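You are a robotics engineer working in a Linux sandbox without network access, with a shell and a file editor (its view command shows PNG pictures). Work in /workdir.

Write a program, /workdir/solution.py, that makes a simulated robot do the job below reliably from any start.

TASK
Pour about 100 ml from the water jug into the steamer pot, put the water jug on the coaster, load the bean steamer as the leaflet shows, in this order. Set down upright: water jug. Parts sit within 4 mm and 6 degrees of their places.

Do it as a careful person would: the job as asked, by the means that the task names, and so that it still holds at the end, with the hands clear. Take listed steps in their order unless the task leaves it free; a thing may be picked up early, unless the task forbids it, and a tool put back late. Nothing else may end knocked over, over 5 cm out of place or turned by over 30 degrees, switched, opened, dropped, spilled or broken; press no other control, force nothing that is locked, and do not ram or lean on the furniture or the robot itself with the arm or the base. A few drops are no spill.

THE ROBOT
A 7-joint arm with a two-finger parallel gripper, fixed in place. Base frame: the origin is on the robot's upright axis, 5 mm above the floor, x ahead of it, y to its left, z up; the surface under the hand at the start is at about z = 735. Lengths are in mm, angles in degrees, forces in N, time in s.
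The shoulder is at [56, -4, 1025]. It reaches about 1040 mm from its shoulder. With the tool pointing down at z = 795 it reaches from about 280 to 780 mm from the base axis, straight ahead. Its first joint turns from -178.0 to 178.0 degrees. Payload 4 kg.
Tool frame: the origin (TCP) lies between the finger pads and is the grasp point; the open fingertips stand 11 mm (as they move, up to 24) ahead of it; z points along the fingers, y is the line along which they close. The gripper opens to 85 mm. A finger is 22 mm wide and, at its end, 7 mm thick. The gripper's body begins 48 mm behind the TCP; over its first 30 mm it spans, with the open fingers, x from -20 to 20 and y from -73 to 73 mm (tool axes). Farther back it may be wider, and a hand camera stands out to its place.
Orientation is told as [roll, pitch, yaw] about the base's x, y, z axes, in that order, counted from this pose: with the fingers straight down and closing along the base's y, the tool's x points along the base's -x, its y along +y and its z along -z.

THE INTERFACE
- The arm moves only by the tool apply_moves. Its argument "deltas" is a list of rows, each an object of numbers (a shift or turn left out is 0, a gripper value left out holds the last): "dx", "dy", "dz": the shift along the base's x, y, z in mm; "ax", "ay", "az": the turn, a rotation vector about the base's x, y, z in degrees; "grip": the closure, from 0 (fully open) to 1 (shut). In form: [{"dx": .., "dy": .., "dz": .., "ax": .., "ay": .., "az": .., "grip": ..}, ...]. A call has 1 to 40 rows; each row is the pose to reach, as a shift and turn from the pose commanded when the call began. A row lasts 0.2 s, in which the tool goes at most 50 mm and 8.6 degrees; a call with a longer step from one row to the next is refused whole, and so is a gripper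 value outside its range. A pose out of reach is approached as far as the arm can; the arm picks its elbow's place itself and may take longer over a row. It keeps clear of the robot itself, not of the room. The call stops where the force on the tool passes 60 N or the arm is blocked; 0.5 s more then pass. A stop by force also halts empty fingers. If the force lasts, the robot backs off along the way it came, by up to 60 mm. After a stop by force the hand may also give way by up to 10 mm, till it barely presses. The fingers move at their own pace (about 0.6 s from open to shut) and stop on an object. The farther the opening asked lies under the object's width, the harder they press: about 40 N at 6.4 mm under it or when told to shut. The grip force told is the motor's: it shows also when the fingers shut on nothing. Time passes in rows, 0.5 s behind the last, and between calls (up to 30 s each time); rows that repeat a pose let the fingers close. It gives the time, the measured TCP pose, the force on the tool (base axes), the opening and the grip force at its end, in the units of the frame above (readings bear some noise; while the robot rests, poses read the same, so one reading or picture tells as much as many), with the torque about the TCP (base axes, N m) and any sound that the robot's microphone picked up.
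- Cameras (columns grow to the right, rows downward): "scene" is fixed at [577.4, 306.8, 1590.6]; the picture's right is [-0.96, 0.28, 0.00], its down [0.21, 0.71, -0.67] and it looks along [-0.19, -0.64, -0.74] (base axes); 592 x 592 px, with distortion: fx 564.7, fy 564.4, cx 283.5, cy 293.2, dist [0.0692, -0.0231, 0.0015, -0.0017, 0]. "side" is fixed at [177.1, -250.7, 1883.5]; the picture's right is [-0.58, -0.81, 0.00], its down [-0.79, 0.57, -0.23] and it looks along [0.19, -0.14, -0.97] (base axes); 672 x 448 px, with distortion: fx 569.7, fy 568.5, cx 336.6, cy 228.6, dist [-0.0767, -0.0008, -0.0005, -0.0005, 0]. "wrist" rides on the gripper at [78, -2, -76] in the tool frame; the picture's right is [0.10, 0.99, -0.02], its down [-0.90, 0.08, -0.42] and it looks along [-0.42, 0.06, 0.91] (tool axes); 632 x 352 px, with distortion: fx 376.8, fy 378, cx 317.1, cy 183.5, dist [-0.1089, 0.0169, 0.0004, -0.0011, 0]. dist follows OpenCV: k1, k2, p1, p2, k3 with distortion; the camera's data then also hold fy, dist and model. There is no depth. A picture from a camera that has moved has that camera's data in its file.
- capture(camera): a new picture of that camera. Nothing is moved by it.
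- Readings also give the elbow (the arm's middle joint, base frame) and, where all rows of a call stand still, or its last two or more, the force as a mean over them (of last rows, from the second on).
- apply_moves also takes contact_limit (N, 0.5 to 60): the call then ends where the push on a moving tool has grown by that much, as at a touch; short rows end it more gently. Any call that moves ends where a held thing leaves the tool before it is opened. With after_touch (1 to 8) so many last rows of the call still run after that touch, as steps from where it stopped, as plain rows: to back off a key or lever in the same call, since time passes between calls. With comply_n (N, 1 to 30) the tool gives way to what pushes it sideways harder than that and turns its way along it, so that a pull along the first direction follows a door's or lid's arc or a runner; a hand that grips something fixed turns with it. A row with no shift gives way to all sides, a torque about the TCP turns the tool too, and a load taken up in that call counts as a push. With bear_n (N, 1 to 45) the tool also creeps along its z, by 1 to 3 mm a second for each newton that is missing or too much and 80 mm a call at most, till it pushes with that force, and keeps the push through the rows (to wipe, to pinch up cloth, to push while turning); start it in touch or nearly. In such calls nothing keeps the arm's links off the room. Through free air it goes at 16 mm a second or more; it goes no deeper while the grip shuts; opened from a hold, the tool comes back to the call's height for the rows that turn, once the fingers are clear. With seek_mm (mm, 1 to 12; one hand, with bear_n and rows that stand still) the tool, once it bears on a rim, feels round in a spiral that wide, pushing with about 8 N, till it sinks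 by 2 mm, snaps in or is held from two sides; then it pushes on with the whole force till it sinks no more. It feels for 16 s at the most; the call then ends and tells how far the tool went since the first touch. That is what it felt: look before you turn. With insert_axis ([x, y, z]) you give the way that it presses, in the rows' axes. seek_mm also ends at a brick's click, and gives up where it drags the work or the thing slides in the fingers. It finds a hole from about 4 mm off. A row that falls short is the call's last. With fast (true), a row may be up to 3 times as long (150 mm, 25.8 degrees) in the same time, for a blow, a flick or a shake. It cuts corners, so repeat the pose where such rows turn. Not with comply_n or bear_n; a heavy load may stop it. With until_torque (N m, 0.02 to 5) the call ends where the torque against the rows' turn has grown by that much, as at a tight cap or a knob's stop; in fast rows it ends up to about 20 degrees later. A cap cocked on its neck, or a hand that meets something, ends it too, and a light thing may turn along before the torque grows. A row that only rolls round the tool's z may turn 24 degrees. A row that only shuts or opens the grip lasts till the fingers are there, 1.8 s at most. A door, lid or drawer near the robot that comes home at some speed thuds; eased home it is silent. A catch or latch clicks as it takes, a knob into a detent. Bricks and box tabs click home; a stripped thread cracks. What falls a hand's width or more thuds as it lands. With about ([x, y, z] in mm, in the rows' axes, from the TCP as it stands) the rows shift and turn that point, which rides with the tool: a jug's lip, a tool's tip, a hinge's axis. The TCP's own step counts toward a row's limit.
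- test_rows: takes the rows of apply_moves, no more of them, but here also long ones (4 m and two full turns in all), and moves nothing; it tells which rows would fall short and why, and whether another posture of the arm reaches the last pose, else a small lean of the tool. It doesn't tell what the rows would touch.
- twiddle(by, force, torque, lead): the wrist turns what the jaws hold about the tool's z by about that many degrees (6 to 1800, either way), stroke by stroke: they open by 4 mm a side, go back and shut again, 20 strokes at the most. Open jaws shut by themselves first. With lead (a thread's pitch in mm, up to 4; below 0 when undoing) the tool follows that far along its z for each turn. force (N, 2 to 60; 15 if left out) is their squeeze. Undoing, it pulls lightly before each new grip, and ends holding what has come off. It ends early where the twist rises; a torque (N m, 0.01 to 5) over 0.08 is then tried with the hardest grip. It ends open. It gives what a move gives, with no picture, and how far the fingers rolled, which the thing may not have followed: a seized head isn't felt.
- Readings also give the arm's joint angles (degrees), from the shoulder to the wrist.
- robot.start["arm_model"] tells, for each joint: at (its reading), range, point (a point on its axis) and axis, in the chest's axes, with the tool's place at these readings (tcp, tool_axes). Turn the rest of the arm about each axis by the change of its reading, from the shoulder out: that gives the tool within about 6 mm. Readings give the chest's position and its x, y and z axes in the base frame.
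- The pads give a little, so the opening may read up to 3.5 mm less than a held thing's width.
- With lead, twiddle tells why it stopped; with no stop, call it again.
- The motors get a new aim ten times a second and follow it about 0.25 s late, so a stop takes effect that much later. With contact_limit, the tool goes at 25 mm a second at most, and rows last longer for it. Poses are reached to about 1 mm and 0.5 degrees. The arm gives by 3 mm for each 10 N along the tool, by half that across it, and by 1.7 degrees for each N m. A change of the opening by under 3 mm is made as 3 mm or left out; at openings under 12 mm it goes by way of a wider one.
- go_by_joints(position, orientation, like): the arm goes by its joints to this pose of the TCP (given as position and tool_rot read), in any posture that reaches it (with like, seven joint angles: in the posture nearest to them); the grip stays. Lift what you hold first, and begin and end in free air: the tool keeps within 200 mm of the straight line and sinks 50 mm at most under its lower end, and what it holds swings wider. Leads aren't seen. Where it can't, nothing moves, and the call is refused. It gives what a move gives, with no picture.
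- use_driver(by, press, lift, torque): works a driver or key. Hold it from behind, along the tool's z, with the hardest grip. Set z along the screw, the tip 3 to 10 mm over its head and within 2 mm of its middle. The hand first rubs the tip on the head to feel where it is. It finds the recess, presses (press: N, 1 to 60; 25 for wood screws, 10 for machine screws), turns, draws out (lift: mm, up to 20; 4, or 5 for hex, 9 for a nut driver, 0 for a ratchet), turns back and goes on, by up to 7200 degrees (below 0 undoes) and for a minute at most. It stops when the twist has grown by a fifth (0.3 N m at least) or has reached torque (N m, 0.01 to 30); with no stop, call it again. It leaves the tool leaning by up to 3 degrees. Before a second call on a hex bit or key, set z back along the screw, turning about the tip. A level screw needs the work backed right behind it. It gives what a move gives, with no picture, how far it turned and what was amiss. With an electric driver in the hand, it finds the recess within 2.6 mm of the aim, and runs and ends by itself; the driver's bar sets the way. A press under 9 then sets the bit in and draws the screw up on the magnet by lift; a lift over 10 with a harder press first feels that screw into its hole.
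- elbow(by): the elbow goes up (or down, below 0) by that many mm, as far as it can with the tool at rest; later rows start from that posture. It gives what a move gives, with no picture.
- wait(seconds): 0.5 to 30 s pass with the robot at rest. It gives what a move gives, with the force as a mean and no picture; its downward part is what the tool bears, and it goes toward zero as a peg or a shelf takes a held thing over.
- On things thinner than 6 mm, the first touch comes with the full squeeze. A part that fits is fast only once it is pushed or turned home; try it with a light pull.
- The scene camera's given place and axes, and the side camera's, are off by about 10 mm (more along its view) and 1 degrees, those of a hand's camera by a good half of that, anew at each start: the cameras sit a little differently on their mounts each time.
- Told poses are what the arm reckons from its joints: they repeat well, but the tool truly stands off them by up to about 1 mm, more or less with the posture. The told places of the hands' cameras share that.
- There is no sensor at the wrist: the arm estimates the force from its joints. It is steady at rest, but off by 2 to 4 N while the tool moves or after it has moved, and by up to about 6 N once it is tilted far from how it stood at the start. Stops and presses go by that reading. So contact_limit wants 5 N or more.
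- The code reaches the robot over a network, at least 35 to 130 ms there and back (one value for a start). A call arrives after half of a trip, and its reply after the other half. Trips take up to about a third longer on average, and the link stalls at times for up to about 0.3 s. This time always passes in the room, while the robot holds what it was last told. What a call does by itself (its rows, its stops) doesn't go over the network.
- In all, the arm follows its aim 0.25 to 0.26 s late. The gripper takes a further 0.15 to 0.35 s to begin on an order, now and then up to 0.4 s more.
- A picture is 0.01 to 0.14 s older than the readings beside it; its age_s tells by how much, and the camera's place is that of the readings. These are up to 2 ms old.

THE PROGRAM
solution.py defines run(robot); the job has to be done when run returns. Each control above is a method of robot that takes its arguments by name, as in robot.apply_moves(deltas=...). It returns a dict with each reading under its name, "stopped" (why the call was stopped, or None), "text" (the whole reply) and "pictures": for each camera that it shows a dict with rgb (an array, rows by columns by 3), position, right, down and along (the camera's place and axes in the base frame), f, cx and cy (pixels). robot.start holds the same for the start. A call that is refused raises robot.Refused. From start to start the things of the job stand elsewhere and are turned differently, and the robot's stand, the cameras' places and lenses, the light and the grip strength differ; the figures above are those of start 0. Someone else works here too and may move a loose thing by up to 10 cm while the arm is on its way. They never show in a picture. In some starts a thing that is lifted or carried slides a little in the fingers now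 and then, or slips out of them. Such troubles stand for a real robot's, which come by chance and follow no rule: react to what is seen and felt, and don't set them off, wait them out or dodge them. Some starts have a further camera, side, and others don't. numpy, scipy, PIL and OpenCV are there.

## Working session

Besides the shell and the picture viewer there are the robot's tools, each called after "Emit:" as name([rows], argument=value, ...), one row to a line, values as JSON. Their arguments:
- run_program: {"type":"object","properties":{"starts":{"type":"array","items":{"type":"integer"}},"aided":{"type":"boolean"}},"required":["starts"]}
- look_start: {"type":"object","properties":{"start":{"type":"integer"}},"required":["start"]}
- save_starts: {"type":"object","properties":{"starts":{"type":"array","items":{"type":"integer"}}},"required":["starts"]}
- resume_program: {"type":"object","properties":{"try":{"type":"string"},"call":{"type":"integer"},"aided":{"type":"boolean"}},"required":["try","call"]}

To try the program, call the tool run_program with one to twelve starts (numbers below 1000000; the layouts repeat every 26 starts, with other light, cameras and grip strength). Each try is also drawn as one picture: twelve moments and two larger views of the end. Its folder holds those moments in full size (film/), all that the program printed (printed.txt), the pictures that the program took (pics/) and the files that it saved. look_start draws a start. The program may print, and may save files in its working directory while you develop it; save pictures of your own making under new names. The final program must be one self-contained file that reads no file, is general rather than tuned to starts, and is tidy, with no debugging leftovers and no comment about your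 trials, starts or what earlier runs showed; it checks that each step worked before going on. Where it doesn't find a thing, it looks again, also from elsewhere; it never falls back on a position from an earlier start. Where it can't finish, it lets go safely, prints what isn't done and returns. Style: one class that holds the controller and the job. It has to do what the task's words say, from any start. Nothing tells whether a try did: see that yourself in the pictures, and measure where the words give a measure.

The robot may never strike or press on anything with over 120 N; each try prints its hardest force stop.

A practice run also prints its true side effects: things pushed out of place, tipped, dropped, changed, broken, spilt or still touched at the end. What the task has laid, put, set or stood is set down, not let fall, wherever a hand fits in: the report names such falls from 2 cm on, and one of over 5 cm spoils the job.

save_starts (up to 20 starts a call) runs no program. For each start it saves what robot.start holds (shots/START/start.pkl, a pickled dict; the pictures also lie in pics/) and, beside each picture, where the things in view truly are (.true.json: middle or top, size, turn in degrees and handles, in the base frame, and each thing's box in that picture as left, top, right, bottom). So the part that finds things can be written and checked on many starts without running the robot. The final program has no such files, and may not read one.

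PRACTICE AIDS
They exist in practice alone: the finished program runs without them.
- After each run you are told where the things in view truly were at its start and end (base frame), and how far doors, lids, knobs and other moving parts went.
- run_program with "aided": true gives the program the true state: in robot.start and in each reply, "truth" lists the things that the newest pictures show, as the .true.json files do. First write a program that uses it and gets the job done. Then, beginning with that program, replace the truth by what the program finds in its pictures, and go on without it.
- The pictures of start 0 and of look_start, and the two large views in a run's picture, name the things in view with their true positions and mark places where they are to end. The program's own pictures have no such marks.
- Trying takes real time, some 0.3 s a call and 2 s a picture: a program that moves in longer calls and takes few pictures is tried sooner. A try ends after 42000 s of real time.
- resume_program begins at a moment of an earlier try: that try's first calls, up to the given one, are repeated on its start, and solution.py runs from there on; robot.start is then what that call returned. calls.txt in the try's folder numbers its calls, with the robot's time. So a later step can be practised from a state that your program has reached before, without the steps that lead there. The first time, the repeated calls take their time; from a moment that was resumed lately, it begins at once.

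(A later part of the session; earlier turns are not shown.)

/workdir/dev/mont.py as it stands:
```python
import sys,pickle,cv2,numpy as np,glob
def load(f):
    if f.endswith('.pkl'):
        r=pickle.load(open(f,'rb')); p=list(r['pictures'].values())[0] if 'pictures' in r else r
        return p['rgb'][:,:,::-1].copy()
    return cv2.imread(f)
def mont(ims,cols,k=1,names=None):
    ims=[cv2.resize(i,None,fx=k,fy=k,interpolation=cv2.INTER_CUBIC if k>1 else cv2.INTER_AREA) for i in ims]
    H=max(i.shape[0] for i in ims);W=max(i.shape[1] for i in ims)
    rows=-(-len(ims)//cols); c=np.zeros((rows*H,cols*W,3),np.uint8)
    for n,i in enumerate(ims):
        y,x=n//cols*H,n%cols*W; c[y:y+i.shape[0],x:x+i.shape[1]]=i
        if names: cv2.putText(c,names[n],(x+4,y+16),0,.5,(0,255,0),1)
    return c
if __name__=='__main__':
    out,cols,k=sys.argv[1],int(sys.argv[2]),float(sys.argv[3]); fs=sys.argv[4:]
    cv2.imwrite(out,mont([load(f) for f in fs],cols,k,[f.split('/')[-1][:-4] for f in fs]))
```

```bash
cd /workdir && cat dev/grasps.py dev/motion.py
```

```text
# ---------------------------------------------------------------- grasps and room for the hand

def fingertip(opening):
    """How far the fingertips stand ahead of the TCP."""
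    return np.interp(opening, [28, 60, 85], [23.6, 19.5, 11.0])


def hand_balls(opening):
    """The hand as balls: x, y, z and radius in the tool frame."""
    half, tip = opening / 2, fingertip(opening)
    bend = np.array([0, half + 17, tip - 53, 15])
    knuckle = np.array([0, 46 + opening / 8, -66 - opening / 4, 14])
    side = np.array([(x, half + 4 + depth / 8, tip - depth, 5 + depth / 10) for x in (-5, 5) for depth in (5, 17, 30)]
                    + [bend, (bend + knuckle) / 2, knuckle, (0, 15, -66, 18), (55, 28, -147, 22)])
    body = [(0, 0, -100, 37), (0, 0, -135, 38), (0, 0, -175, 38), (0, 0, -220, 38), (83, 0, -90, 21),
            (-38, 0, -100, 20), (-38, 0, -118, 20)]
    return np.vstack([side, side * [1, -1, 1, 1], body])


def posts_of(name, thing):
    """A thing as upright posts: x, y, top and radius."""
    shapes = {"pot": [(0, 70, 83), (98, 60, 28), (-98, 60, 28)], "basket": [(0, 60, 83), (98, 50, 28), (-98, 50, 28)],
              "lid": [(0, 14, 84), (0, 28, 55), (0, 56, 18)], "coaster": [(0, 6, 48)],
              "jug": [(0, 95, 41), (-30, 95, 17), (48, 89, 12), (61, 89, 12)],
              "divider": [(along, 0, 3) for along in range(-75, 76, 10)],
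              "bundle": [(along, 12, 13) for along in (-19, -7, 7, 19)]}
    return np.array([np.r_[thing.middle + along * heading(thing.yaw) + top * UP, radius]
                     for along, top, radius in shapes[name.split()[-1]]])


def hand_room(position, axes, opening, posts):
    """The least distance between the hand and any post."""
    balls = hand_balls(opening)
    centres = position + balls[:, :3] @ axes.T
    beside = np.maximum(level_distance(centres[:, None], posts) - posts[:, 3], 0)
    over = np.maximum(centres[:, 2:] - posts[:, 2], 0)
    return (np.hypot(beside, over) - balls[:, 3:]).min()


def floor_room(own, posts):
    """The least level distance between two sets of posts."""
    return (level_distance(own[:, None], posts) - posts[:, 3] - own[:, 3:]).min()


def carried(grasp, thing, middle, yaw):
    """The grasp once the thing in it has been taken to another middle and yaw."""
    swing = turn([0, 0, yaw - thing.yaw])
    return grasp._replace(position=middle + swing @ (grasp.position - thing.middle), axes=swing @ grasp.axes)


def handle_grasp(jug):
    """From the side, with one finger between the jug and its handle."""
    axes = turn(3.0 * heading(jug.yaw + 90)) @ tool_axes(jug.yaw + 90, SIDE_PITCH)
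    return Grasp(jug.middle + 64 * heading(jug.yaw) + 50 * UP - 15 * axes[:, 2], axes, 19.0, 0.0, 10.0)


def body_grasp(jug, angle):
    """Round the jug's body, coming from the side at an angle to its handle."""
    axes = tool_axes(jug.yaw + angle, SIDE_PITCH)
    return Grasp(jug.middle + 64 * UP - 6 * axes[:, 2], axes, 85.0, 70.0, 74.0)


def wall_grasp(basket, angle, side, pitch):
    axes = tool_axes(basket.yaw + angle + side, pitch)
    return Grasp(basket.middle + 80.5 * heading(basket.yaw + angle) + 45 * UP - 10 * axes[:, 2], axes, 22.0, 0.0, 4.0)


def divider_grasp(divider, end, pitch):
    """Beside the slot, so that the camera sees one end."""
    axes = tool_axes(divider.yaw + end, pitch)
    return Grasp(divider.middle + 17 * heading(divider.yaw + end) - 9 * UP - 15 * axes[:, 2], axes, 16.0, 0.0, 4.0)


def knob_grasp(lid, yaw, pitch):
    axes = tool_axes(yaw, pitch)
    return Grasp(lid.middle + 46 * UP - 12 * axes[:, 2], axes, 55.0, 0.0, 34.0)


def bundle_grasp(bundle, angle, pitch, roll):
    """Across the bundle (angle 0 or 180) or over its ends (90 or -90), with the fingertips just off the surface."""
    axes = tool_axes(bundle.yaw + angle, pitch, roll)
    opening, squeeze, width = (74.0, 55.0, 59.0) if angle % 180 else (35.0, 19.5, 23.5)
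    droop = 11 * abs(axes[2, 0]) + (opening / 2 + 6) * abs(axes[2, 1])
    depth = min(5.5, (BUNDLE_HEIGHT - 1.5 - droop) / -axes[2, 2])
    return Grasp(bundle.middle + (depth - fingertip(width)) * axes[:, 2], axes, opening, squeeze, width)


class BeanSteamerJob:
    """Pours the water, parks the jug and loads the steamer. A step that goes wrong raises RuntimeError."""

    def __init__(self, robot):
        self.robot = robot
        self.reading = robot.start
        model = robot.start["arm_model"]
        points = np.array(robot.start["chest position"]) + np.array(model["point"] + [model["tcp"]])
        self.shoulder = at_height(points[0], points[1, 2])
        self.links = np.linalg.norm(np.diff(points[[1, 3, 5, 7]], axis=0), axis=1)
        wrist, scene = (make_view(robot.start["pictures"][name]) for name in ("wrist", "scene"))
        self.camera_place = self.axes.T @ (wrist["origin"] - self.position)
        self.camera_axes = self.axes.T @ wrist["axes"]
        self.mount_error = np.zeros(6)
        self.table = 740.0
        self.ahead = self.azimuth(on_plane(scene, [scene["lens"][:2, 2]], self.table)[0])
        self.overview = []
        self.things = {}
        self.board = None
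        self.held = None
        self.water_at_start = None

    # ------------------------------------------------------------ the arm

    @property
    def position(self):
        return pose_of(self.reading)[0]

    @property
    def axes(self):
        return pose_of(self.reading)[1]

    @property
    def opening(self):
        return self.reading["grip_width"]

    def azimuth(self, point):
        return bearing(np.asarray(point) - self.shoulder)

    def posture(self, position, axes):
        """Elbow-up joint angles for a pose, or None where they come near a limit or the wrist is nearly straight."""
        upper, fore, hand = self.links
        wrist = position - hand * axes[:, 2] - self.shoulder
        span = np.linalg.norm(wrist)
        q4 = np.arccos(np.clip((span ** 2 - upper ** 2 - fore ** 2) / (2 * upper * fore), -1, 1))
        q2 = np.arccos(wrist[2] / span) - np.arctan2(fore * np.sin(q4), upper + fore * np.cos(q4))
        q1, q2, q4 = bearing(wrist), np.degrees(q2), np.degrees(q4)
        rest = turn([0, -q2 - q4, 0]) @ turn([0, 0, -q1]) @ axes @ np.diag([-1.0, -1.0, 1.0])
        bend = 1 if axes[2, 2] < -0.5 else -1
        q5 = -bearing(bend * rest[:2, 2])
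        q6 = np.degrees(np.arccos(np.clip(rest[2, 2], -1, 1)))
        q7 = -bearing(bend * rest[2, :2] * [-1, 1])
        if not (18 < q4 < 138 and abs(q5) < 115 and 10 < q6 < 112 and abs(q7) < 160):
            return None
        return np.array([q1, q2, 0.0, q4, q5, bend * q6, q7])

    def follow(self, poses, **options):
        """Run through poses, one to a row. With a contact_limit it tells whether it touched; other stops raise."""
        start, start_axes = self.position, self.axes
        for first in range(0, len(poses), 40):
            chunk = poses[first:first + 40]
            rows = [dict(zip(("dx", "dy", "dz", "ax", "ay", "az"),
                             map(float, np.r_[position - start, turn_vector(axes @ start_axes.T)])))
                    for position, axes in chunk]
            self.reading = self.robot.apply_moves(deltas=rows, **options)
            start, start_axes = chunk[-1]
            self.check_hold()
            if self.reading["stopped"] and "contact_limit" in options:
                return True
            if self.reading["stopped"] or np.linalg.norm(self.position - start) > 15:
                raise RuntimeError(f"a move ended early ({self.reading['stopped'] or 'out of reach'})")
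        return False

    def glide(self, position, axes=None, speed=120.0, spin=30.0, **options):
        """Go straight to a pose, easing in and out."""
        start, start_axes = self.position, self.axes
        shift = position - start
        swing = np.zeros(3) if axes is None else turn_vector(axes @ start_axes.T)
        seconds = max(np.linalg.norm(shift) / speed, np.linalg.norm(swing) / spin)
        return self.follow([(start + f * shift, turn(f * swing) @ start_axes) for f in eased(seconds)], **options)

    def polar(self, position, axes):
        """A pose as azimuth, radius, height, yaw from the azimuth and the two parts of the tool's lean."""
        tip_axis = np.cross(-UP, axes[:, 2])
        lean = np.degrees(np.arctan2(np.linalg.norm(tip_axis), -axes[2, 2]))
        swing = tip_axis / max(np.linalg.norm(tip_axis), 1e-9) * lean
        yaw = bearing((turn(-swing) @ axes)[:, 0])
        azimuth = self.azimuth(position)
        return np.r_[azimuth, level_distance(position, self.shoulder), position[2], wrap(yaw - azimuth),
                     (turn([0, 0, -yaw]) @ swing)[:2]]

    def arc(self, start, end, shares):
        """Poses on an arc round the shoulder, on which the hand turns the way that its joint allows."""
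        first, last = self.polar(*start), self.polar(*end)
        return [(at_height(self.shoulder + radius * heading(azimuth), z),
                 turn([0, 0, azimuth + yaw]) @ turn([lean_x, lean_y, 0]) @ tool_axes(0))
                for azimuth, radius, z, yaw, lean_x, lean_y in first + np.outer(shares, last - first)]

    def sweep(self, position, axes, speed, spin):
        ends = (self.position, self.axes), (position, axes)
        probes = self.arc(*ends, np.linspace(0, 1, 11))
        seconds = 10 * max(max(np.linalg.norm(b[0] - a[0]) / speed, np.linalg.norm(turn_vector(b[1] @ a[1].T)) / spin)
                           for a, b in zip(probes, probes[1:]))
        self.follow(self.arc(*ends, eased(seconds)))

    def go_by_joints(self, position, axes):
        orientation = Rotation.from_matrix(axes @ TOOL_DOWN).as_euler("xyz", degrees=True)
        self.reading = self.robot.go_by_joints(position=position.tolist(), orientation=orientation.tolist(),
                                               like=self.posture(position, axes).tolist())
        if self.reading["stopped"]:
            raise RuntimeError(f"a move ended early ({self.reading['stopped']})")

    def raise_elbow(self):
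        if abs(self.reading["joint angles"][2]) > 12:
            with suppress(self.robot.Refused):
                self.reading = self.robot.elbow(by=200)

    def above(self, position, axes):
        """The point at crossing height over a position, drawn in toward the robot as far as reach requires."""
        high = at_height(position, max(position[2], self.table + (215 if axes[2, 2] < -0.5 else 165)))
        inward = [high - distance * heading(self.azimuth(position)) for distance in range(0, 130, 10)]
        return next((point for point in inward if self.posture(point, axes) is not None), high)

    def travel(self, position, axes, speed=200.0, spin=36.0):
        """Go up, across and down to a pose. An empty hand changes its posture on the way where it has to."""
        start, end = (self.above(self.position, self.axes), self.axes), (self.above(position, axes), axes)
        if np.linalg.norm(start[0] - self.position) > 5:
            self.glide(start[0], speed=0.7 * speed)
        joints = [self.posture(*pose) for pose in self.arc(start, end, np.linspace(0, 1, 9))]
        smooth = all(q is not None for q in joints) and np.abs(joints[0] - self.reading["joint angles"]).max() < 70
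        if smooth or self.held or joints[-1] is None:
            self.sweep(*end, speed, spin)
        else:
            self.go_by_joints(*end)
        self.raise_elbow()
        if np.linalg.norm(position - self.position) > 1.5:
            self.glide(position, axes, speed=0.65 * speed)

    def room_on_way(self, position, axes, opening, posts, hover=0.0):
        """The hand's least room on its way down to a pose; negative where the arm can't go that way."""
        near = position - hover * axes[:, 2]
        way = np.vstack([np.linspace(position, near, 5), np.linspace(near, self.above(near, axes), 4)[1:]])
        if any(self.posture(point, axes) is None for point in way[[0, 4, 7]]):
            return -100.0
        return min(hand_room(point, axes, opening, posts) for point in way)

    def posts(self, without=(), **changed):
        return np.vstack([[0, 0, 0, 0]] + [posts_of(name, thing) for name, thing in {**self.things, **changed}.items()
                                           if name not in without])

    # ------------------------------------------------------------ the hand

    def set_opening(self, width):
        self.reading = self.robot.apply_moves(deltas=[{"grip": float(np.clip(1 - width / 85.0, 0, 1))}])

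    def check_hold(self):
        if self.held and self.opening < self.held.squeeze + 1.0:
            self.held = None
            raise RuntimeError("it slipped out of the fingers")

    def room_for(self, name, grasp, **changed):
        """The hand's room when it takes a thing or sets it down. The coaster is too flat to be in the way."""
        posts = self.posts((name, "coaster"), **changed)
        return self.room_on_way(grasp.position, grasp.axes, grasp.opening, posts, HOVER)

    def choose(self, name, grasp_of, choices, **changed):
        """Of (cost, arguments of grasp_of) pairs, the arguments of the cheapest grasp that has room; or None."""
        best, least = None, np.inf
        for cost, arguments in sorted(choices):
            if cost >= least:
                break
            room = self.room_for(name, grasp_of(self.things[name], *arguments), **changed)
            if room > 2 and cost + max(8 - room, 0) < least:
                best, least = arguments, cost + max(8 - room, 0)
        return best

    def take(self, name, grasp_of, arguments, refit):
        """Hover before a thing, see that it is still there, and grip it."""
        if arguments is None:
            raise RuntimeError(f"there is no room to grip the {name}")
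        grasp = grasp_of(self.things[name], *arguments)
        self.set_opening(grasp.opening)
        self.travel(grasp.position - HOVER * grasp.axes[:, 2], grasp.axes)
        fresh = refit(self.snap())
        if fresh is None or fresh.quality < 0.15 or level_distance(fresh.middle, self.things[name].middle) > 5:
            raise RuntimeError(f"the {name} isn't where it was seen")
        self.things[name] = fresh
        grasp = grasp_of(fresh, *arguments)
        self.glide(grasp.position - 0.75 * HOVER * grasp.axes[:, 2], grasp.axes, speed=50)
        if self.glide(grasp.position, grasp.axes, speed=20, contact_limit=7):
            if np.linalg.norm(self.position - grasp.position) > 6:
                raise RuntimeError(f"the hand met something on its way to the {name}")
            self.glide(self.position + UP)
        self.set_opening(grasp.squeeze)
        if abs(self.opening - grasp.width) > 3.2:
            self.set_opening(grasp.opening)
            raise RuntimeError(f"the fingers didn't close on the {name}")
        self.held = grasp._replace(position=self.position, axes=self.axes)

    def lower(self, position, axes, over=4.0, speed=10.0, force=7.0):
        """Lower a held thing till it is borne. Tells how far above the position that was."""
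        self.glide(position - over * UP, axes, speed=speed, contact_limit=force)
        return self.position[2] - position[2]

    def release(self, opening=None):
        """Open the fingers and draw them out along themselves."""
        opening, self.held = opening or self.held.opening, None
        self.set_opening(opening)
        self.glide(self.position - HOVER * self.axes[:, 2], speed=45)

    def set_down(self, grasp, **pace):
        """Carry the held thing to where the tool has a grasp's pose, and leave it there."""
        self.travel(grasp.position + 25 * UP, grasp.axes, **pace)
        self.lower(grasp.position, grasp.axes, over=10.0)
        self.release()

    def let_go(self):
        """After a failed step: put a held thing back where it was taken, and get the hand clear."""
        with suppress(RuntimeError, self.robot.Refused):
            if self.held:
                self.glide(self.position + 30 * UP, speed=30)
                self.set_down(self.held, speed=100, spin=20)
        with suppress(RuntimeError, self.robot.Refused):
            if self.held:
                self.lower(at_height(self.position, self.held.position[2]), self.axes, speed=20)
                self.release()
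            elif self.position[2] < self.table + 150:
                self.glide(self.position - 40 * self.axes[:, 2], speed=45)
            self.glide(self.above(self.position, self.axes))
```

```bash
cd /workdir && cat dev/looks.py
```

```text
    # ------------------------------------------------------------ looking

    def snap(self):
        picture = self.robot.capture(camera="wrist")["pictures"]["wrist"]
        return remounted(make_view(picture, pose_of(self.reading), self.opening), self.mount_error)

    def picture_from(self, stations):
        """A picture from the first (camera place, tool axes) that the arm reaches with room to spare; or None."""
        posts = self.posts()
        for camera, axes in stations:
            position = camera - axes @ (self.camera_place + self.mount_error[:3])
            if self.room_on_way(position, axes, 85.0, posts) > 20:
                self.travel(position, axes)
                if self.opening < 80:
                    self.set_opening(85.0)
                return self.snap()
        return None

    def look(self, target, distance, yaws=None, lean=0.0):
        """A picture of a point from above it, or from as near above it as the arm gets."""
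        yaws = self.azimuth(target) + np.array([0, 40, -40, 80, -80]) if yaws is None else yaws
        tilt = bearing([self.camera_axes[2, 2], -self.camera_axes[0, 2]])
        view = self.picture_from((target - (distance + back) * tool_axes(yaw, lean + more)[:, 2],
                                  tool_axes(yaw, lean + more + tilt))
                                 for more in (0, 6, -6, 12, -12, 20, -20, 28) for back in (0, 35, 70) for yaw in yaws)
        if view is None:
            raise RuntimeError("the camera can't be brought over a thing")
        return view

    def survey(self, again=False):
        """Pictures of the whole table from a high arc round the robot; again takes them from other places."""
        stations = [(angle, 450, 36) for angle in (50, 25, 0, -25, -50)]
        if again:
            stations = [(angle, 450, pitch) for angle in (-62, -37, -12, 12, 37, 62) for pitch in (15, 42)]
        views = [self.picture_from((at_height(self.shoulder + radius * heading(self.ahead + angle), self.table + 500),
                                    tool_axes(self.ahead + angle, pitch - less)) for less in (0, 5, 10))
                 for angle, radius, pitch in stations]
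        self.overview = [view for view in views if view is not None]

    def whole_table(self, height=0.0):
        return level_grid(at_height(self.shoulder + 550 * heading(self.ahead), self.table + height), 660, 2.0)

    def calibrate_camera(self):
        """Find the wrist camera's true mounting and the table's height from views of the basket's holes."""
        self.mount_error = np.zeros(6)
        self.go_by_joints(at_height(self.shoulder + 450 * heading(self.ahead), self.table + 370), tool_axes(self.ahead))
        self.survey(again=bool(self.overview))
        found = [(view, match_holes(view, self.table + 4)) for view in self.overview]
        view, holes = max(found, key=lambda pair: len(pair[1][0]) if pair[1] else 0)
        if holes is None:
            raise RuntimeError("the basket isn't in sight")
        floor = level_pattern(view, holes, self.table + 4)[0]
        sightings = []
        for yaw, pitch, roll, aside in ((0, 25, 0, 0), (0, 25, 27, -80), (80, 5, -8, 70), (80, 48, -10, 0),
                                        (0, 25, -27, 80), (-80, 5, 8, -70), (-80, 48, 10, 0), (0, 20, 0, 0)):
            choices = [tool_axes(self.azimuth(floor) + share * yaw, pitch, roll) for share in (1, 0.75, 0.5)]
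            view = self.picture_from((floor - axes @ self.camera_axes @ [aside, -10, 280], axes) for axes in choices)
            holes = view and match_holes(view, floor[2], floor)
            if holes:
                sightings.append((view, holes))
        if len(sightings) < 5:
            raise RuntimeError("too few pictures show the basket's holes")
        error, floor, misfit = calibrate(sightings, floor[2])
        if misfit.max() > 5:
            raise RuntimeError("the pictures of the basket disagree")
        self.mount_error, self.table = error, floor[2] - 4
        self.overview = [remounted(view, error) for view in self.overview]
        self.things["basket"] = fit_basket(remounted(sightings[-1][0], error), floor - 4 * UP)

    def inspect_round(self, name, place):
        """Look down on the pot, lid, coaster or jug near a place."""
        places, fit, height, least = ROUND_THINGS[name]
        view = self.look(place + height * UP, 250)
        fits = [fit([view], near) for near in places([view], level_grid(place, 230, 2.0))[:3]]
        fits = [fit for fit in fits
                if fit.quality > least and (name != "pot" or fit_basket(view, fit.middle, 20) is None)]
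        return max(fits, key=lambda fit: fit.quality, default=None), view

    def inspect_basket(self, name, place):
        view = self.look(place, 260)
        for height in sorted((self.table, self.table + 60), key=lambda z: abs(z - place[2])):
            basket = fit_basket(view, at_height(place, height))
            if basket:
                return basket, view
        return None, view

    def inspect_divider(self, name, place):
        azimuth = self.azimuth(place)
        yaw = azimuth + wrap(self.things[name].yaw - azimuth, 180) if name in self.things else azimuth
        view = self.look(place, 230, [yaw, yaw + 90, yaw - 90])
        rough = find_divider([view], level_grid(place, 200, 1.5), DIVIDERS[name])
        divider = settle([view], divider_model(DIVIDERS[name]), rough.middle, rough.yaw, "xya")
        return (divider if rough.quality > 0.35 and divider.quality > 0.2 else None), view

    def inspect_bundle(self, name, place):
        view = self.look(place, 220)
        others = [thing.middle for other, thing in self.things.items() if other != name and other in BUNDLES]
        fits = [settle([view], BUNDLE, rough.middle, rough.yaw, "xya")
                for rough in find_bundles([view], level_grid(at_height(place, self.table + 14), 160, 1.5))[:5]]
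        fits = [fit for fit in fits if fit.quality > 0.25 and self.lies_loose(fit.middle, others)]
        return min(fits, key=lambda fit: level_distance(fit.middle, place), default=None), view

    def lies_loose(self, place, others):
        return (level_distance(place, self.things["basket"].middle) > 92
                and all(level_distance(place, other) > 18 for other in others))

    def likely_places(self, name):
        """Where the overview suggests that a thing is."""
        if name in ROUND_THINGS:
            return ROUND_THINGS[name][0](self.overview, self.whole_table())[:2]
        if name in DIVIDERS:
            return [find_divider(self.overview, self.whole_table(48), DIVIDERS[name]).middle] + [
                self.things[other].middle for other in DIVIDERS if other in self.things]
        if name in BUNDLES:
            others = [self.things[other].middle for other in BUNDLES if other in self.things and other != name]
            return [bundle.middle for bundle in find_bundles(self.overview, self.whole_table(14))
                    if bundle.quality > 0.17 and self.lies_loose(bundle.middle, others)][:3]
        baskets = [fit_basket(view, at_height(view["origin"], self.table), 500) for view in self.overview]
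        return [basket.middle for basket in baskets if basket][:2]

    def places_to_try(self, name):
        """Where a thing was last seen, then where pictures from more and more viewpoints suggest it."""
        if name in self.things:
            yield self.things[name].middle
            self.survey()
        yield from self.likely_places(name)
        self.overview += [self.look(at_height(self.things[other].middle, self.table), 430)
                          for other in ("coaster", "jug", "pot") if other in self.things]
        yield from self.likely_places(name)
        self.survey(again=True)
        yield from self.likely_places(name)

    def locate(self, name):
        """See where a thing is now, from right above it. Gives the thing and the picture."""
        inspect = (self.inspect_round if name in ROUND_THINGS else self.inspect_divider if name in DIVIDERS
                   else self.inspect_bundle if name in BUNDLES else self.inspect_basket)
        for place in self.places_to_try(name):
            for _ in range(4):
                if not 280 < level_distance(place, self.shoulder) < 990:
                    break
                thing, view = inspect(name, place)
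                if thing is None:
                    break
                self.things[name] = thing
                if level_distance(thing.middle, place) < (4 if name in DIVIDERS else 20):
                    return thing, view
                place = thing.middle
        raise RuntimeError(f"the {name} isn't in sight")

    def find_things(self):
        for name in ("lid", "pot", *DIVIDERS, "jug", "coaster", *BUNDLES):
            if name not in self.things:
                self.locate(name)
        self.board = np.array([np.r_[self.things[name].middle, 135] for name in DIVIDERS])
```

```bash
cd /workdir && cat dev/job.py dev/debug.py
```

```text
    # ------------------------------------------------------------ making room

    def bundle_choice(self, name, upright=False, **changed):
        """The arguments of the best grasp of a bundle; upright allows only those fit for loading."""
        bundle = self.things[name]
        choices = []
        for angle in (0, 180) if upright else (0, 180, 90, -90):
            twist = abs(wrap(bundle.yaw + angle - self.azimuth(bundle.middle))) / 180
            for pitch in (0,) if upright else (0, 10, -10, 20, -20, 30, -30, 40, -40, 48):
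                for roll in (0,) if upright else (0, 8, -8) if angle % 180 else (0, 8, -8, 16, -16):
                    choices.append((twist + abs(pitch) / 10 + abs(roll) / 4 + angle % 180 / 45, (angle, pitch, roll)))
        return self.choose(name, bundle_grasp, choices, **changed)

    def take_bundle(self, name, view, arguments):
        bundle = self.things[name]
        self.take(name, bundle_grasp, arguments,
                  lambda close: refit_bundle([view, close], bundle))
        self.glide(self.position + 15 * UP - 25 * self.axes[:, 2], speed=40)

    def free_place(self, name, grasp):
        """A middle and yaw on the open table, to which a grasp can take a bundle."""
        bundle = self.things[name]
        posts = np.vstack([self.posts((name,)), self.board, np.r_[self.things["coaster"].middle, 85]])
        spots = [at_height(self.shoulder + radius * heading(self.azimuth(self.things["pot"].middle) + angle),
                           self.table + BUNDLE_HEIGHT)
                 for radius in range(560, 330, -20) for angle in range(-30, 46, 5)]
        start = self.above(grasp.position, grasp.axes), grasp.axes
        for spot in sorted(spots, key=lambda spot: -min(floor_room(np.r_[spot, 30][None], posts), 55)):
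            for swing in (0, 30, -30, 60, -60, 90, -90, 120, -120):
                yaw = bundle.yaw + self.azimuth(spot) - self.azimuth(bundle.middle) + swing
                there = carried(grasp, bundle, spot, yaw)
                way = self.arc(start, (self.above(there.position, there.axes), there.axes), np.linspace(0.1, 1, 10))
                if self.room_for(name, there) > 10 and all(self.posture(*pose) is not None for pose in way):
                    return spot, yaw
        raise RuntimeError(f"there is no free place for the {name}")

    def shift_bundle(self, name, view):
        """Move a bundle to the open table, where the hand can take it from straight above."""
        arguments = self.bundle_choice(name)
        self.take_bundle(name, view, arguments)
        bundle = self.things[name]
        spot, yaw = self.free_place(name, self.held)
        self.set_down(carried(self.held, bundle, spot, yaw))
        self.things[name] = bundle._replace(middle=spot, yaw=yaw)

    def make_room(self, **changed):
        """Shift the bundles that would be under things in their new places, or shut in by them."""
        new_posts = np.vstack([posts_of(*item) for item in changed.items()])
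        for name in BUNDLES:
            blocking = floor_room(posts_of(name, self.things[name]), new_posts[:1]) < 3
            if (blocking or self.bundle_choice(name, **changed) is None) and self.bundle_choice(name):
                self.shift_bundle(name, self.locate(name)[1])

    # ------------------------------------------------------------ the water

    def side_room(self, grasp):
        """Room for a side grasp of the jug. The wrist has to stay between the robot and the jug, off the walls."""
        if abs(wrap(bearing(grasp.axes[:, 2]) - self.azimuth(grasp.position))) > 30:
            return -100.0
        return self.room_for("jug", grasp)

    def inspect_jug(self):
        """Locate the jug; the first time, also read how much water it holds."""
        jug, view = self.locate("jug")
        if self.water_at_start is None:
            views = [view, self.look(jug.middle + 50 * UP, 230, lean=24)]
            level, clearness = water_level(views, settle(views, JUG, jug.middle, jug.yaw, "xyza").middle, lowest=20.0)
            if clearness < 0.05:
                raise RuntimeError("the water's level can't be read")
            self.water_at_start = water_volume(level)
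        return jug

    def grip_jug(self, grasp_of, arguments):
        jug = self.things["jug"]
        self.take("jug", grasp_of, arguments, lambda view: settle([view], JUG, jug.middle, jug.yaw))

    def turn_jug(self, jug):
        """Take the jug round its body and turn it on the spot, so that its handle can be reached."""
        plans = []
        for angle in (55, 45, 35, -35, -45, -55):
            grasp = body_grasp(jug, angle)
            for slant in (0, 8, -8, 16, -16, 22, -22):
                turned = jug._replace(yaw=self.azimuth(jug.middle) - 90 + slant)
                room = min(map(self.side_room, (grasp, body_grasp(turned, angle), handle_grasp(turned))))
                plans.append((min(room, 12) - abs(slant) / 10, angle, turned))
        room, angle, turned = max(plans, key=lambda plan: plan[0])
        self.grip_jug(body_grasp, (angle,) if room > 0 else None)
        there = carried(self.held, self.things["jug"], turned.middle, turned.yaw)
        self.glide(self.position + 10 * UP, speed=20)
        self.glide(there.position + 10 * UP, there.axes, spin=18)
        self.lower(there.position, there.axes, speed=6)
        self.release()
        self.things["jug"] = turned

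    def parked_jug(self):
        """The jug as it is to stand on the coaster."""
        middle = self.things["coaster"].middle + 6 * UP
        jugs = [Sighting(middle, self.azimuth(middle) - 90 + slant, 1.0) for slant in (-5, 5, -15, 15, -25)]
        return max(jugs, key=lambda jug: min(self.side_room(handle_grasp(jug)), 12))

    def take_jug(self):
        self.locate("coaster")
        self.make_room(jug=self.parked_jug())
        jug = self.inspect_jug()
        if self.side_room(handle_grasp(jug)) < 4:
            self.turn_jug(jug)
            self.inspect_jug()
        self.grip_jug(handle_grasp, ())
        self.glide(self.position + 30 * UP, speed=30)

    def jug_in_hand(self, view):
        """The upright jug as a picture shows it in the fingers."""
        jug, swing = self.things["jug"], self.axes @ self.held.axes.T
        foot = self.position + swing @ (jug.middle - self.held.position)
        yaw = bearing(swing @ heading(jug.yaw))
        seen = max((settle([view], JUG, foot - drop * UP, yaw, "xyza") for drop in (0, 4, 8, 12)),
                   key=lambda fit: fit.quality)
        if seen.quality < 0.15 or np.linalg.norm(seen.middle - foot) > 16:
            raise RuntimeError("the jug sits badly in the fingers")
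        return seen

    def glance(self, name, model):
        """With the jug in hand, look past it to see where the pot or the coaster is now."""
        places, fit, _, _ = ROUND_THINGS[name]
        for _ in range(4):
            known = self.things[name]
            axes = turn([0, 0, self.azimuth(known.middle) - 25 - bearing(self.held.axes[:, 2])]) @ self.held.axes
            sights = [axes @ self.camera_axes @ [0.45, rise, 1] for rise in (0.15, 0.05, -0.05, -0.15)]
            stands = [known.middle + sight * 310 / sight[2] - axes @ self.camera_place for sight in sights]
            self.travel(next((stand for stand in stands if self.posture(stand, axes) is not None), stands[-1]), axes,
                        speed=110, spin=20)
            view = self.snap()
            fits = [fit([view], near) for near in [known.middle] + places([view], level_grid(known.middle, 200, 2.0))[:2]]
            seen = max((fit for fit in fits if level_distance(fit.middle, known.middle) < 125), key=lambda fit: fit.quality)
            if seen.quality < 0.25:
                break
            if level_distance(seen.middle, known.middle) < 4:
                return view
            self.things[name] = seen
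        raise RuntimeError(f"the {name} isn't where it was seen")

    def pouring_poses(self, lip, yaw, tilts):
        """Tool poses that keep the jug's spout low over the pot, and its base over the pot as well, for the drips."""
        pot, poses = self.things["pot"].middle, []
        for tilt in tilts:
            axes = (turn(-tilt * heading(yaw)) @ turn([0, 0, yaw - self.things["jug"].yaw - 90]) @ self.held.axes)
            base = 70 + np.interp(tilt, [0, 20, 52, 62, 75], [35, 15, -10, -5, 6])
            height = base + max(JUG_HEIGHT * np.cos(np.radians(tilt)) - 13 * np.sin(np.radians(tilt)), 8)
            poses.append((pot + 28 * heading(yaw + 90) + height * UP - axes @ lip, axes))
        return poses

    def pour(self):
        self.locate("pot")
        self.take_jug()
        jug = self.jug_in_hand(self.glance("pot", POT))
        lip = self.axes.T @ (jug.middle - 46 * heading(jug.yaw) + JUG_HEIGHT * UP - self.position)
        pot = self.things["pot"]
        yaws = self.azimuth(pot.middle) - np.array([20, 30, 40, 50, 60])
        yaw = min(yaws, key=lambda yaw: sum(self.posture(*pose) is None
                                            for pose in self.pouring_poses(lip, yaw, range(0, 81, 10))))
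        self.travel(*self.pouring_poses(lip, yaw, [0])[0], speed=110, spin=20)
        seen = settle([self.snap()], POT, pot.middle, pot.yaw)
        if seen.quality < 0.12 or level_distance(seen.middle, pot.middle) > 6:
            raise RuntimeError("the pot isn't under the jug")
        tilts = np.arange(88.0, 5.0, -0.5)
        kept = [volume_kept(tilt) for tilt in tilts]
        brim, last = np.interp([self.water_at_start + 25, self.water_at_start - PORTION], kept, tilts)
        self.follow(self.pouring_poses(lip, yaw, brim * eased(brim / 16)))
        self.follow(self.pouring_poses(lip, yaw, np.r_[brim + (last - brim) * eased(3.2), np.full(9, last),
                                                       last + (brim - last) * eased(1.4)]))
        self.follow(self.pouring_poses(lip, yaw, np.r_[np.full(5, brim), brim * (1 - eased(brim / 20))]))
        self.reading = self.robot.wait(seconds=2.0)
        self.snap()

    def park_jug(self):
        if not self.held:
            self.take_jug()
        jug = self.jug_in_hand(self.glance("coaster", COASTER))
        goal = self.parked_jug()
        there = carried(self.held._replace(position=self.position, axes=self.axes), jug, goal.middle, goal.yaw)
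        self.travel(there.position + 30 * UP, there.axes, speed=110, spin=20)
        if self.lower(there.position, there.axes, over=8.0) > 12:
            raise RuntimeError("something is in the way on the coaster")
        self.release()
        self.things["jug"] = goal
        jug, view = self.locate("jug")
        coaster = settle([view], COASTER, self.things["coaster"].middle)
        if level_distance(jug.middle, coaster.middle) > 10:
            raise RuntimeError("the jug isn't in the middle of the coaster")

    # ------------------------------------------------------------ the steamer

    def stack_basket(self):
        """Set the basket on the pot, with their handles in line."""
        if self.things["basket"].middle[2] < self.table + 30:
            pot, _ = self.locate("pot")
            self.make_room(basket=pot._replace(middle=pot.middle + 60 * UP))
        pot, (basket, _) = self.things["pot"], self.locate("basket")
        azimuth = self.azimuth(basket.middle)
        choices = [(abs(wrap(basket.yaw + angle - azimuth - 135)) / 90 + abs(wrap(basket.yaw + angle + side - azimuth)) / 90
                    + pitch / 3, (angle, side, pitch))
                   for angle in (45, 135, -45, -135) for side in (90, -90) for pitch in (0, 12, 24)]
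        self.take("basket", wall_grasp, self.choose("basket", wall_grasp, choices),
                  lambda view: fit_basket(view, basket.middle, 30, basket.yaw))
        basket = self.things["basket"]
        goal = Sighting(pot.middle + 60 * UP, basket.yaw + wrap(pot.yaw - basket.yaw, 180), 1.0)
        there = carried(self.held, basket, goal.middle, goal.yaw)
        self.glide(self.position + 30 * UP, speed=30)
        self.travel(there.position + 30 * UP, there.axes, speed=130, spin=25)
        for _ in range(2):
            view = self.snap()
            floor = goal.middle + (self.position[2] - there.position[2] + 4) * UP
            holes = match_holes(view, floor[2], floor, 30, least=20)
            if holes is None:
                raise RuntimeError("the basket sits badly in the fingers")
            middle, axes = pattern_pose(view, holes, floor[2])
            yaw = bearing(axes[:, 0])
            swing = turn([0, 0, yaw + wrap(goal.yaw - yaw, 90)]) @ axes.T
            there = there._replace(position=goal.middle + 4 * UP + swing @ (self.position - middle), axes=swing @ self.axes)
            self.glide(there.position + 18 * UP, there.axes, speed=40)
        if abs(self.lower(there.position, there.axes, over=7.0)) > 5:
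            raise RuntimeError("the basket didn't sink into the pot")
        self.release()
        self.things["basket"] = goal
        basket, _ = self.locate("basket")
        if np.linalg.norm(basket.middle - goal.middle) > 3.5 or abs(wrap(basket.yaw - goal.yaw, 180)) > 4:
            raise RuntimeError("the basket sits askew on the pot")

    def press(self, point, yaw):
        """Press on a point with the shut fingertips. Tells how far above the point they were stopped."""
        position, axes = point + fingertip(0) * UP, tool_axes(yaw)
        self.glide(position + 22 * UP, axes)
        height = self.lower(position, axes, force=10.0)
        self.glide(position + 22 * UP, axes)
        return height

    def insert_divider(self, name, angle):
        """Slide a divider into the basket's guides, at an angle to the handles."""
        divider, _ = self.locate(name)
        model = divider_model(DIVIDERS[name])
        twist = [abs(wrap(divider.yaw + end - self.azimuth(divider.middle))) / 90 for end in (0, 180)]
        choices = [(cost + abs(pitch) / 4, (end, pitch)) for cost, end in zip(twist, (0, 180))
                   for pitch in (0, 8, -8, 16, -16, 24, 32)]
        self.take(name, divider_grasp, self.choose(name, divider_grasp, choices),
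                  lambda view: confirmed(view, model, divider))
        basket, across = self.things["basket"], self.axes[:, 1]
        divider = Sighting(divider.middle + across * (across @ (self.position - divider.middle)),
                           bearing(self.axes[:, 0]), 1.0)
        self.snap()
        swing = self.azimuth(basket.middle) - bearing(self.axes[:, 0])
        yaw = divider.yaw + swing + wrap(basket.yaw + angle - divider.yaw - swing, 180)
        there = carried(self.held, divider, basket.middle + 44 * UP, yaw)
        self.glide(self.position + 30 * UP, speed=30)
        self.travel(there.position + 68 * UP, there.axes)
        view = self.snap()
        fresh = fit_basket(view, basket.middle, near_yaw=basket.yaw)
        if fresh is None:
            raise RuntimeError(f"the {name} isn't over the basket")
        self.things["basket"] = fresh
        goal = Sighting(fresh.middle + 44 * UP, yaw + fresh.yaw - basket.yaw, 1.0)
        there = carried(self.held, divider, goal.middle, goal.yaw)
        self.glide(there.position + 62 * UP, there.axes, speed=60)
        if self.lower(there.position, there.axes, speed=14, force=8.0) > 14:
            raise RuntimeError(f"the {name} doesn't go into its guides")
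        self.release()
        self.things[name] = goal
        self.set_opening(0)
        heights = [self.press(goal.middle + along * heading(goal.yaw), bearing(there.axes[:, 0])) for along in (35, -35)]
        if max(np.abs(heights)) > 3:
            raise RuntimeError(f"the {name} isn't down in its guides")

    def load_bundle(self, name, angle):
        """Lay a bundle along the basket's wall, in the quarter at an angle to the handles."""
        bundle, view = self.locate(name)
        if self.bundle_choice(name, upright=True) is None:
            self.shift_bundle(name, view)
            bundle, view = self.locate(name)
        self.take_bundle(name, view, self.bundle_choice(name, upright=True))
        in_hand = self.held.axes.T @ (self.things[name].middle - self.held.position) * [1, 0, 1]
        basket = self.things["basket"]
        azimuth = self.azimuth(basket.middle)
        outward = azimuth + wrap(basket.yaw - azimuth, 180) + angle
        yaw = azimuth + wrap(outward + 90 - azimuth, 180)
        axes = tool_axes(yaw, 0, 11.5 * np.sign(wrap(outward - yaw)))
        goal = basket.middle + 49.5 * heading(outward) + (4 + BUNDLE_HEIGHT) * UP
        position = goal - axes @ in_hand
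        self.travel(position - 70 * axes[:, 2], axes)
        self.snap()
        self.glide(position + 4 * axes[:, 2], axes, speed=15, contact_limit=6)
        if self.position[2] - position[2] > 7:
            raise RuntimeError(f"the {name} doesn't go down into its quarter")
        self.release(29.0)
        self.things[name] = Sighting(goal, yaw, 1.0)
        view = self.look(goal, 200)
        self.things[name] = settle([view], BUNDLE, goal, yaw, "xya")

    def close_lid(self):
        basket, _ = self.locate("basket")
        lid, _ = self.locate("lid")
        choices = [(pitch / 5 + abs(slant) / 45, (self.azimuth(lid.middle) + slant, pitch))
                   for slant in (0, 45, -45, 90) for pitch in (0, 8, 16, 24, 32)]
        self.take("lid", knob_grasp, self.choose("lid", knob_grasp, choices), lambda view: fit_lid([view], lid.middle))
        lid = self.things["lid"]
        goal = basket.middle + 52 * UP
        there = carried(self.held, lid, goal, lid.yaw + self.azimuth(goal) - self.azimuth(lid.middle))
        self.glide(self.position + 30 * UP, speed=30)
        self.travel(there.position + 30 * UP, there.axes, speed=130, spin=25)
        self.snap()
        if self.lower(there.position, there.axes, over=7.0) > 6:
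            raise RuntimeError("the lid didn't sink into the basket")
        self.release()
        self.things["lid"] = lid._replace(middle=goal)
        lid, _ = self.locate("lid")
        if np.linalg.norm(lid.middle - goal) > 3.5:
            raise RuntimeError("the lid sits askew")

    # ------------------------------------------------------------ the job

    def attempt(self, what, step):
        for _ in range(4):
            try:
                step()
                return True
            except (RuntimeError, self.robot.Refused) as trouble:
                print(f"Trying to {what}: {trouble}.")
                self.let_go()
        return False

    def steps(self):
        return [("calibrate the camera", self.calibrate_camera), ("find the things", self.find_things),
                ("pour the water", self.pour), ("put the jug on the coaster", self.park_jug),
                ("set the basket on the pot", self.stack_basket),
                *((f"put in the {name}", partial(self.insert_divider, name, angle))
                  for name, angle in zip(DIVIDERS, (90, 0))),
                *((f"lay in the {name}", partial(self.load_bundle, name, angle))
                  for name, angle in zip(BUNDLES, (45, 135, -45, -135))),
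                ("put on the lid", self.close_lid)]

    def run(self):
        steps = self.steps()
        for index, (what, step) in enumerate(steps):
            if not self.attempt(what, step):
                print("Not done: " + "; ".join(what for what, _ in steps[index:]) + ".")
                return
        print("The water is poured, the jug is on the coaster and the steamer is loaded.")


def run(robot):
    BeanSteamerJob(robot).run()

import pickle,builtins,sys,traceback,os
_log=open('log.txt','w')
def log(*a): builtins.print(*a,file=_log,flush=True)
def print(*a): log('PRINT',*a); builtins.print(*a)
np.set_printoptions(precision=1,suppress=True,linewidth=220)
class Proxy:
    def __init__(s,r): s.r=r; s.start=r.start; s.Refused=r.Refused; s.n=0; s.pics=[]; s.job=None; s.truth=[]
    def __getattr__(s,name):
        def call(**k):
            who='/'.join(f.name for f in traceback.extract_stack()[:-1] if hasattr(BeanSteamerJob,f.name) and f.name not in('run','attempt','follow'))
            try: r=getattr(s.r,name)(**k)
            except s.Refused as e: log('REFUSED',who,e); raise
            s.n+=1
            if name=='capture':
                s.truth=r.get('truth') or []; j=s.job
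                s.pics.append(dict(who=who,cam={a:b for a,b in r['pictures'][k['camera']].items() if a!='rgb'},pose=pose_of(j.reading) if k['camera']=='wrist' else None,opening=j.opening,mount=j.mount_error,table=j.table,truth=s.truth,things={a:tuple(b) for a,b in j.things.items()},held=j.held and tuple(j.held)))
                log(f'#{s.n} PIC{len(s.pics)}',who)
            else:
                ex={a:b for a,b in r.items() if 'sound' in a}
                log(f'#{s.n}',who,'t',r['t'],r['position'],r['tool_rot'],'F',r['force'],'w',r['grip_width'],r['grip_force'],'q',[int(x) for x in r['joint angles']],('STOP '+r['stopped']) if r['stopped'] else '',ex or '', r['text'][:300].replace('\n',' ') if 'seek_mm' in k else '')
            return r
        return call
def fmt(x):
    if isinstance(x,Sighting): return f'<{x.middle} {x.yaw:.1f} q{x.quality:.2f}>'
    if isinstance(x,dict): return 'view'
    if isinstance(x,tuple): return '('+', '.join(map(fmt,x))+')'
    return f'{x:.2f}' if isinstance(x,float) else str(x)
def err(px,name,t):
    T=[u for u in px.truth if name.split()[-1] in u['name']]
    if not T or t is None: return ''
    u=min(T,key=lambda u:level_distance(u['centre'],t.middle));c=np.array(u['centre'])
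    if 'bundle' not in name: c[2]=u['foot_top_z']['divider' in name]
    if name=='jug': c=c-11.3*heading(u['yaw'])
    return f"err {t.middle-c} {wrap(t.yaw-u['yaw'],90):.1f} tilt {u['tilt']}"
def traced(n):
    f=getattr(BeanSteamerJob,n)
    def g(s,*a,**k):
        r=f(s,*a,**k); nm=a[0] if a and isinstance(a[0],str) else ''
        log('  =',n,nm,fmt(r),err(s.robot,nm,r[0]) if n.startswith('inspect_') and nm else fmt(s.things[nm])+err(s.robot,nm,s.things[nm]) if n=='take' else ''); return r
    setattr(BeanSteamerJob,n,g)
for n in 'inspect_round inspect_basket inspect_divider inspect_bundle choose lower press free_place jug_in_hand take'.split():
    if hasattr(BeanSteamerJob,n): traced(n)
def tracef(n):
    f=globals()[n]
    def g(*a,**k):
        r=f(*a,**k); who=sys._getframe(1).f_code.co_name
        if hasattr(BeanSteamerJob,who): log('  =',who,n,fmt(r),f'moved {r.middle-a[2]} {r.yaw-(a[3] if len(a)>3 else 0):.1f}' if n=='settle' else '')
        return r
    globals()[n]=g
for n in 'calibrate water_level water_volume settle fit_basket'.split(): tracef(n)
def run(robot):
    px=Proxy(robot); first=0
    if 'arm_model' in robot.start and robot.start['t']<1: job=BeanSteamerJob(px)
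    else:
        job=BeanSteamerJob.__new__(BeanSteamerJob); first,d=pickle.loads(STATE); job.__dict__.update(d); job.robot=px; job.overview=[]
        job.things={a:Sighting(*b) for a,b in d['things'].items()}; job.held=d['held'] and Grasp(*d['held']); job.reading=robot.wait(seconds=0.5)
    px.job=job; att=job.attempt; steps=job.steps(); job.steps=lambda:steps[first:LAST]; states={}
    def attempt(what,step):
        i=[w for w,_ in steps].index(what); log('=====',i,what,'call',px.n)
        d={a:b for a,b in job.__dict__.items() if a not in('robot','overview','attempt','steps','reading')}; d['things']={a:tuple(b) for a,b in job.things.items()}; d['held']=job.held and tuple(job.held)
        states[i]=pickle.dumps((i,d)); return att(what,step)
    job.attempt=attempt
    try: job.run()
    finally: pickle.dump((px.pics,states),open('meta.pkl','wb'))
```

```bash
cd /workdir && cat dev/off.py dev/ed.py dev/build.py dev/lg; ls runs; ls runs/011_start12 runs/011_start12/film; dev/lg runs/011_start12 'pour|park' 230 | head -90
```

```text
import sys,glob,pickle,json
sys.path.insert(0,'/workdir/dev')
exec(''.join(open(f'/workdir/dev/{n}.py').read() for n in 'core vision things grasps motion looks job'.split()))
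from mont import mont
np.set_printoptions(precision=2,suppress=True,linewidth=160)
def lv(f):
    r=pickle.load(open(f,'rb')); k=list(r['pictures'])[0]
    v=make_view(r['pictures'][k],pose_of(r) if 'tool_rot' in r and k=='wrist' else None,r.get('grip_width',85)); v['truth']=r.get('truth'); v['name']=f.split('/')[-1][:-4]; v['r']=r
    return v
def tr(v,n): return [t for t in v['truth'] if n in t['name']]
def bright(im,target=110):
    im=im.astype(np.float32); return np.clip(im*target/max(np.percentile(im,70),1),0,255).astype(np.uint8)
def save(name,im): cv2.imwrite('/workdir/tmp/'+name+'.png',im[:,:,::-1] if im.ndim==3 else im)
def fix(v,x):
    w=dict(v);p,R=v['pose'];w['origin']=v['origin']+R@x[:3];w['axes']=v['axes']@turn(x[3:6]);return w
def rect(v,o,ex,ey,xr,yr,k=4,grid=10,gain=110):
    xs=np.arange(xr[0],xr[1],1/k);ys=np.arange(yr[1],yr[0],-1/k)
    P=np.array(o,float)+xs[None,:,None]*ex+ys[:,None,None]*ey
    im=cv2.remap(v['rgb'],project(v,P).astype(np.float32),None,cv2.INTER_CUBIC);im=bright(im,gain)
    if grid:
        for x in range(-300,300,grid):
            for y in range(-300,300,grid):
                cv2.circle(im,(int((x-xr[0])*k),int((yr[1]-y)*k)),1 if x and y else 2,(255,255,0) if x%50 and y%50 else (0,255,0),-1)
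    return im
RUNS=sorted(glob.glob('/workdir/runs/008*'))
def views(run,pat):
    he=np.load(run+'/he.npy')
    return [remounted(lv(f),he) for f in sorted(glob.glob(run+'/v'+pat+'.pkl'))],he[6]
X,Y=np.array([1.,0,0]),np.array([0,1.,0])
def pics(run,who=''):
    run=glob.glob('/workdir/runs/'+run)[0];M=pickle.load(open(run+'/meta.pkl','rb'))[0];F=sorted([f for f in glob.glob(run+'/pics/*.png') if '/000_' not in f],key=lambda f:int(f.split('/')[-1].split('_')[0]))[-len(M):];out=[]
    assert len(F)==len(M),(len(F),len(M))
    for i,(m,f) in enumerate(zip(M,F)):
        if not re.search(who,m['who']): continue
        v=make_view({**m['cam'],'rgb':cv2.imread(f)[:,:,::-1]},m['pose'],m['opening'])
        if m['pose'] is not None: v=remounted(v,m['mount'])
        v.update(truth=m['truth'],name=f"{i+1} {m['who'].split('/')[0]}",table=m['table'],things={a:Sighting(*b) for a,b in m['things'].items()},held=m['held'],i=i+1);out.append(v)
    return out
def dots(im,v,P,c=(255,255,0)):
    for p in project(v,P).reshape(-1,2): cv2.circle(im,tuple(np.round(np.clip(p,-9,2000)*4).astype(int).tolist()),2,c,-1,cv2.LINE_AA,2)
    return im
import re
def rep(name,*pairs):
    p=f'/workdir/dev/{name}.py';s=open(p).read()
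    for a,b in zip(pairs[::2],pairs[1::2]):
        assert s.count(a)==1,(name,s.count(a),a);s=s.replace(a,b)
    open(p,'w').write(s)
def put(name,text):
    """replace functions/methods by name"""
    import re
    p=f'/workdir/dev/{name}.py';s=open(p).read()
    m=re.match(r'\n*( *)def (\w+)',text);ind,fn=m.groups()
    a=s.index(f'\n{ind}def {fn}(')+1
    e=re.search(r'\n\n+ {0,%d}[^ \n]'%len(ind),s[a:]);b=a+e.start() if e else len(s.rstrip('\n'))
    open(p,'w').write(s[:a]+text.strip('\n')+s[b:])
import sys,pickle
s=''.join(open(f'/workdir/dev/{n}.py').read() for n in 'core vision things grasps motion looks job'.split())
open('/workdir/dev/all.py','w').write(s)
if sys.argv[1]!='final':
    s+=open('/workdir/dev/debug.py').read()+f"\nLAST={sys.argv[2] if len(sys.argv)>2 else None}\n"
    if len(sys.argv)>3: s+='STATE='+repr(pickle.load(open(sys.argv[3]+'/meta.pkl','rb'))[1][int(sys.argv[4])])+'\n'
compile(s,'s','exec');open('/workdir/solution.py','w').write(s)
#!/bin/bash
grep -E "${2:-^  =|=====|STOP|PRINT|REFUS}" /workdir/runs/$1/log.txt | sed -E 's/stopped in row ([0-9]+): the force on the tool changed by as much.*/touch r\1/; s/  +/ /g' | cut -c1-${3:-230}
002_start12
003_start12
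003_start27
003_start29
004_start27
004_start29
005_start29
006_start29
007_start29
008_start15
008_start26
008_start27
008_start28
008_start30
008_start31
008_start32
008_start33
008_start34
008_start35
008_start36
008_start37
009_start12
010_start12
011_start12
011_start27
011_start30
011_start35
runs/011_start12:
calls.txt
film
film.png
log.txt
meta.pkl
pics
printed.txt
solution.py

runs/011_start12/film:
00_0s.png
01_27s.png
02_70s.png
03_96s.png
04_143s.png
05_184s.png
06_260s.png
07_327s.png
08_456s.png
09_561s.png
10_728s.png
11_791s.pnggrep: /workdir/runs/runs/011_start12/log.txt: No such file or directory
```

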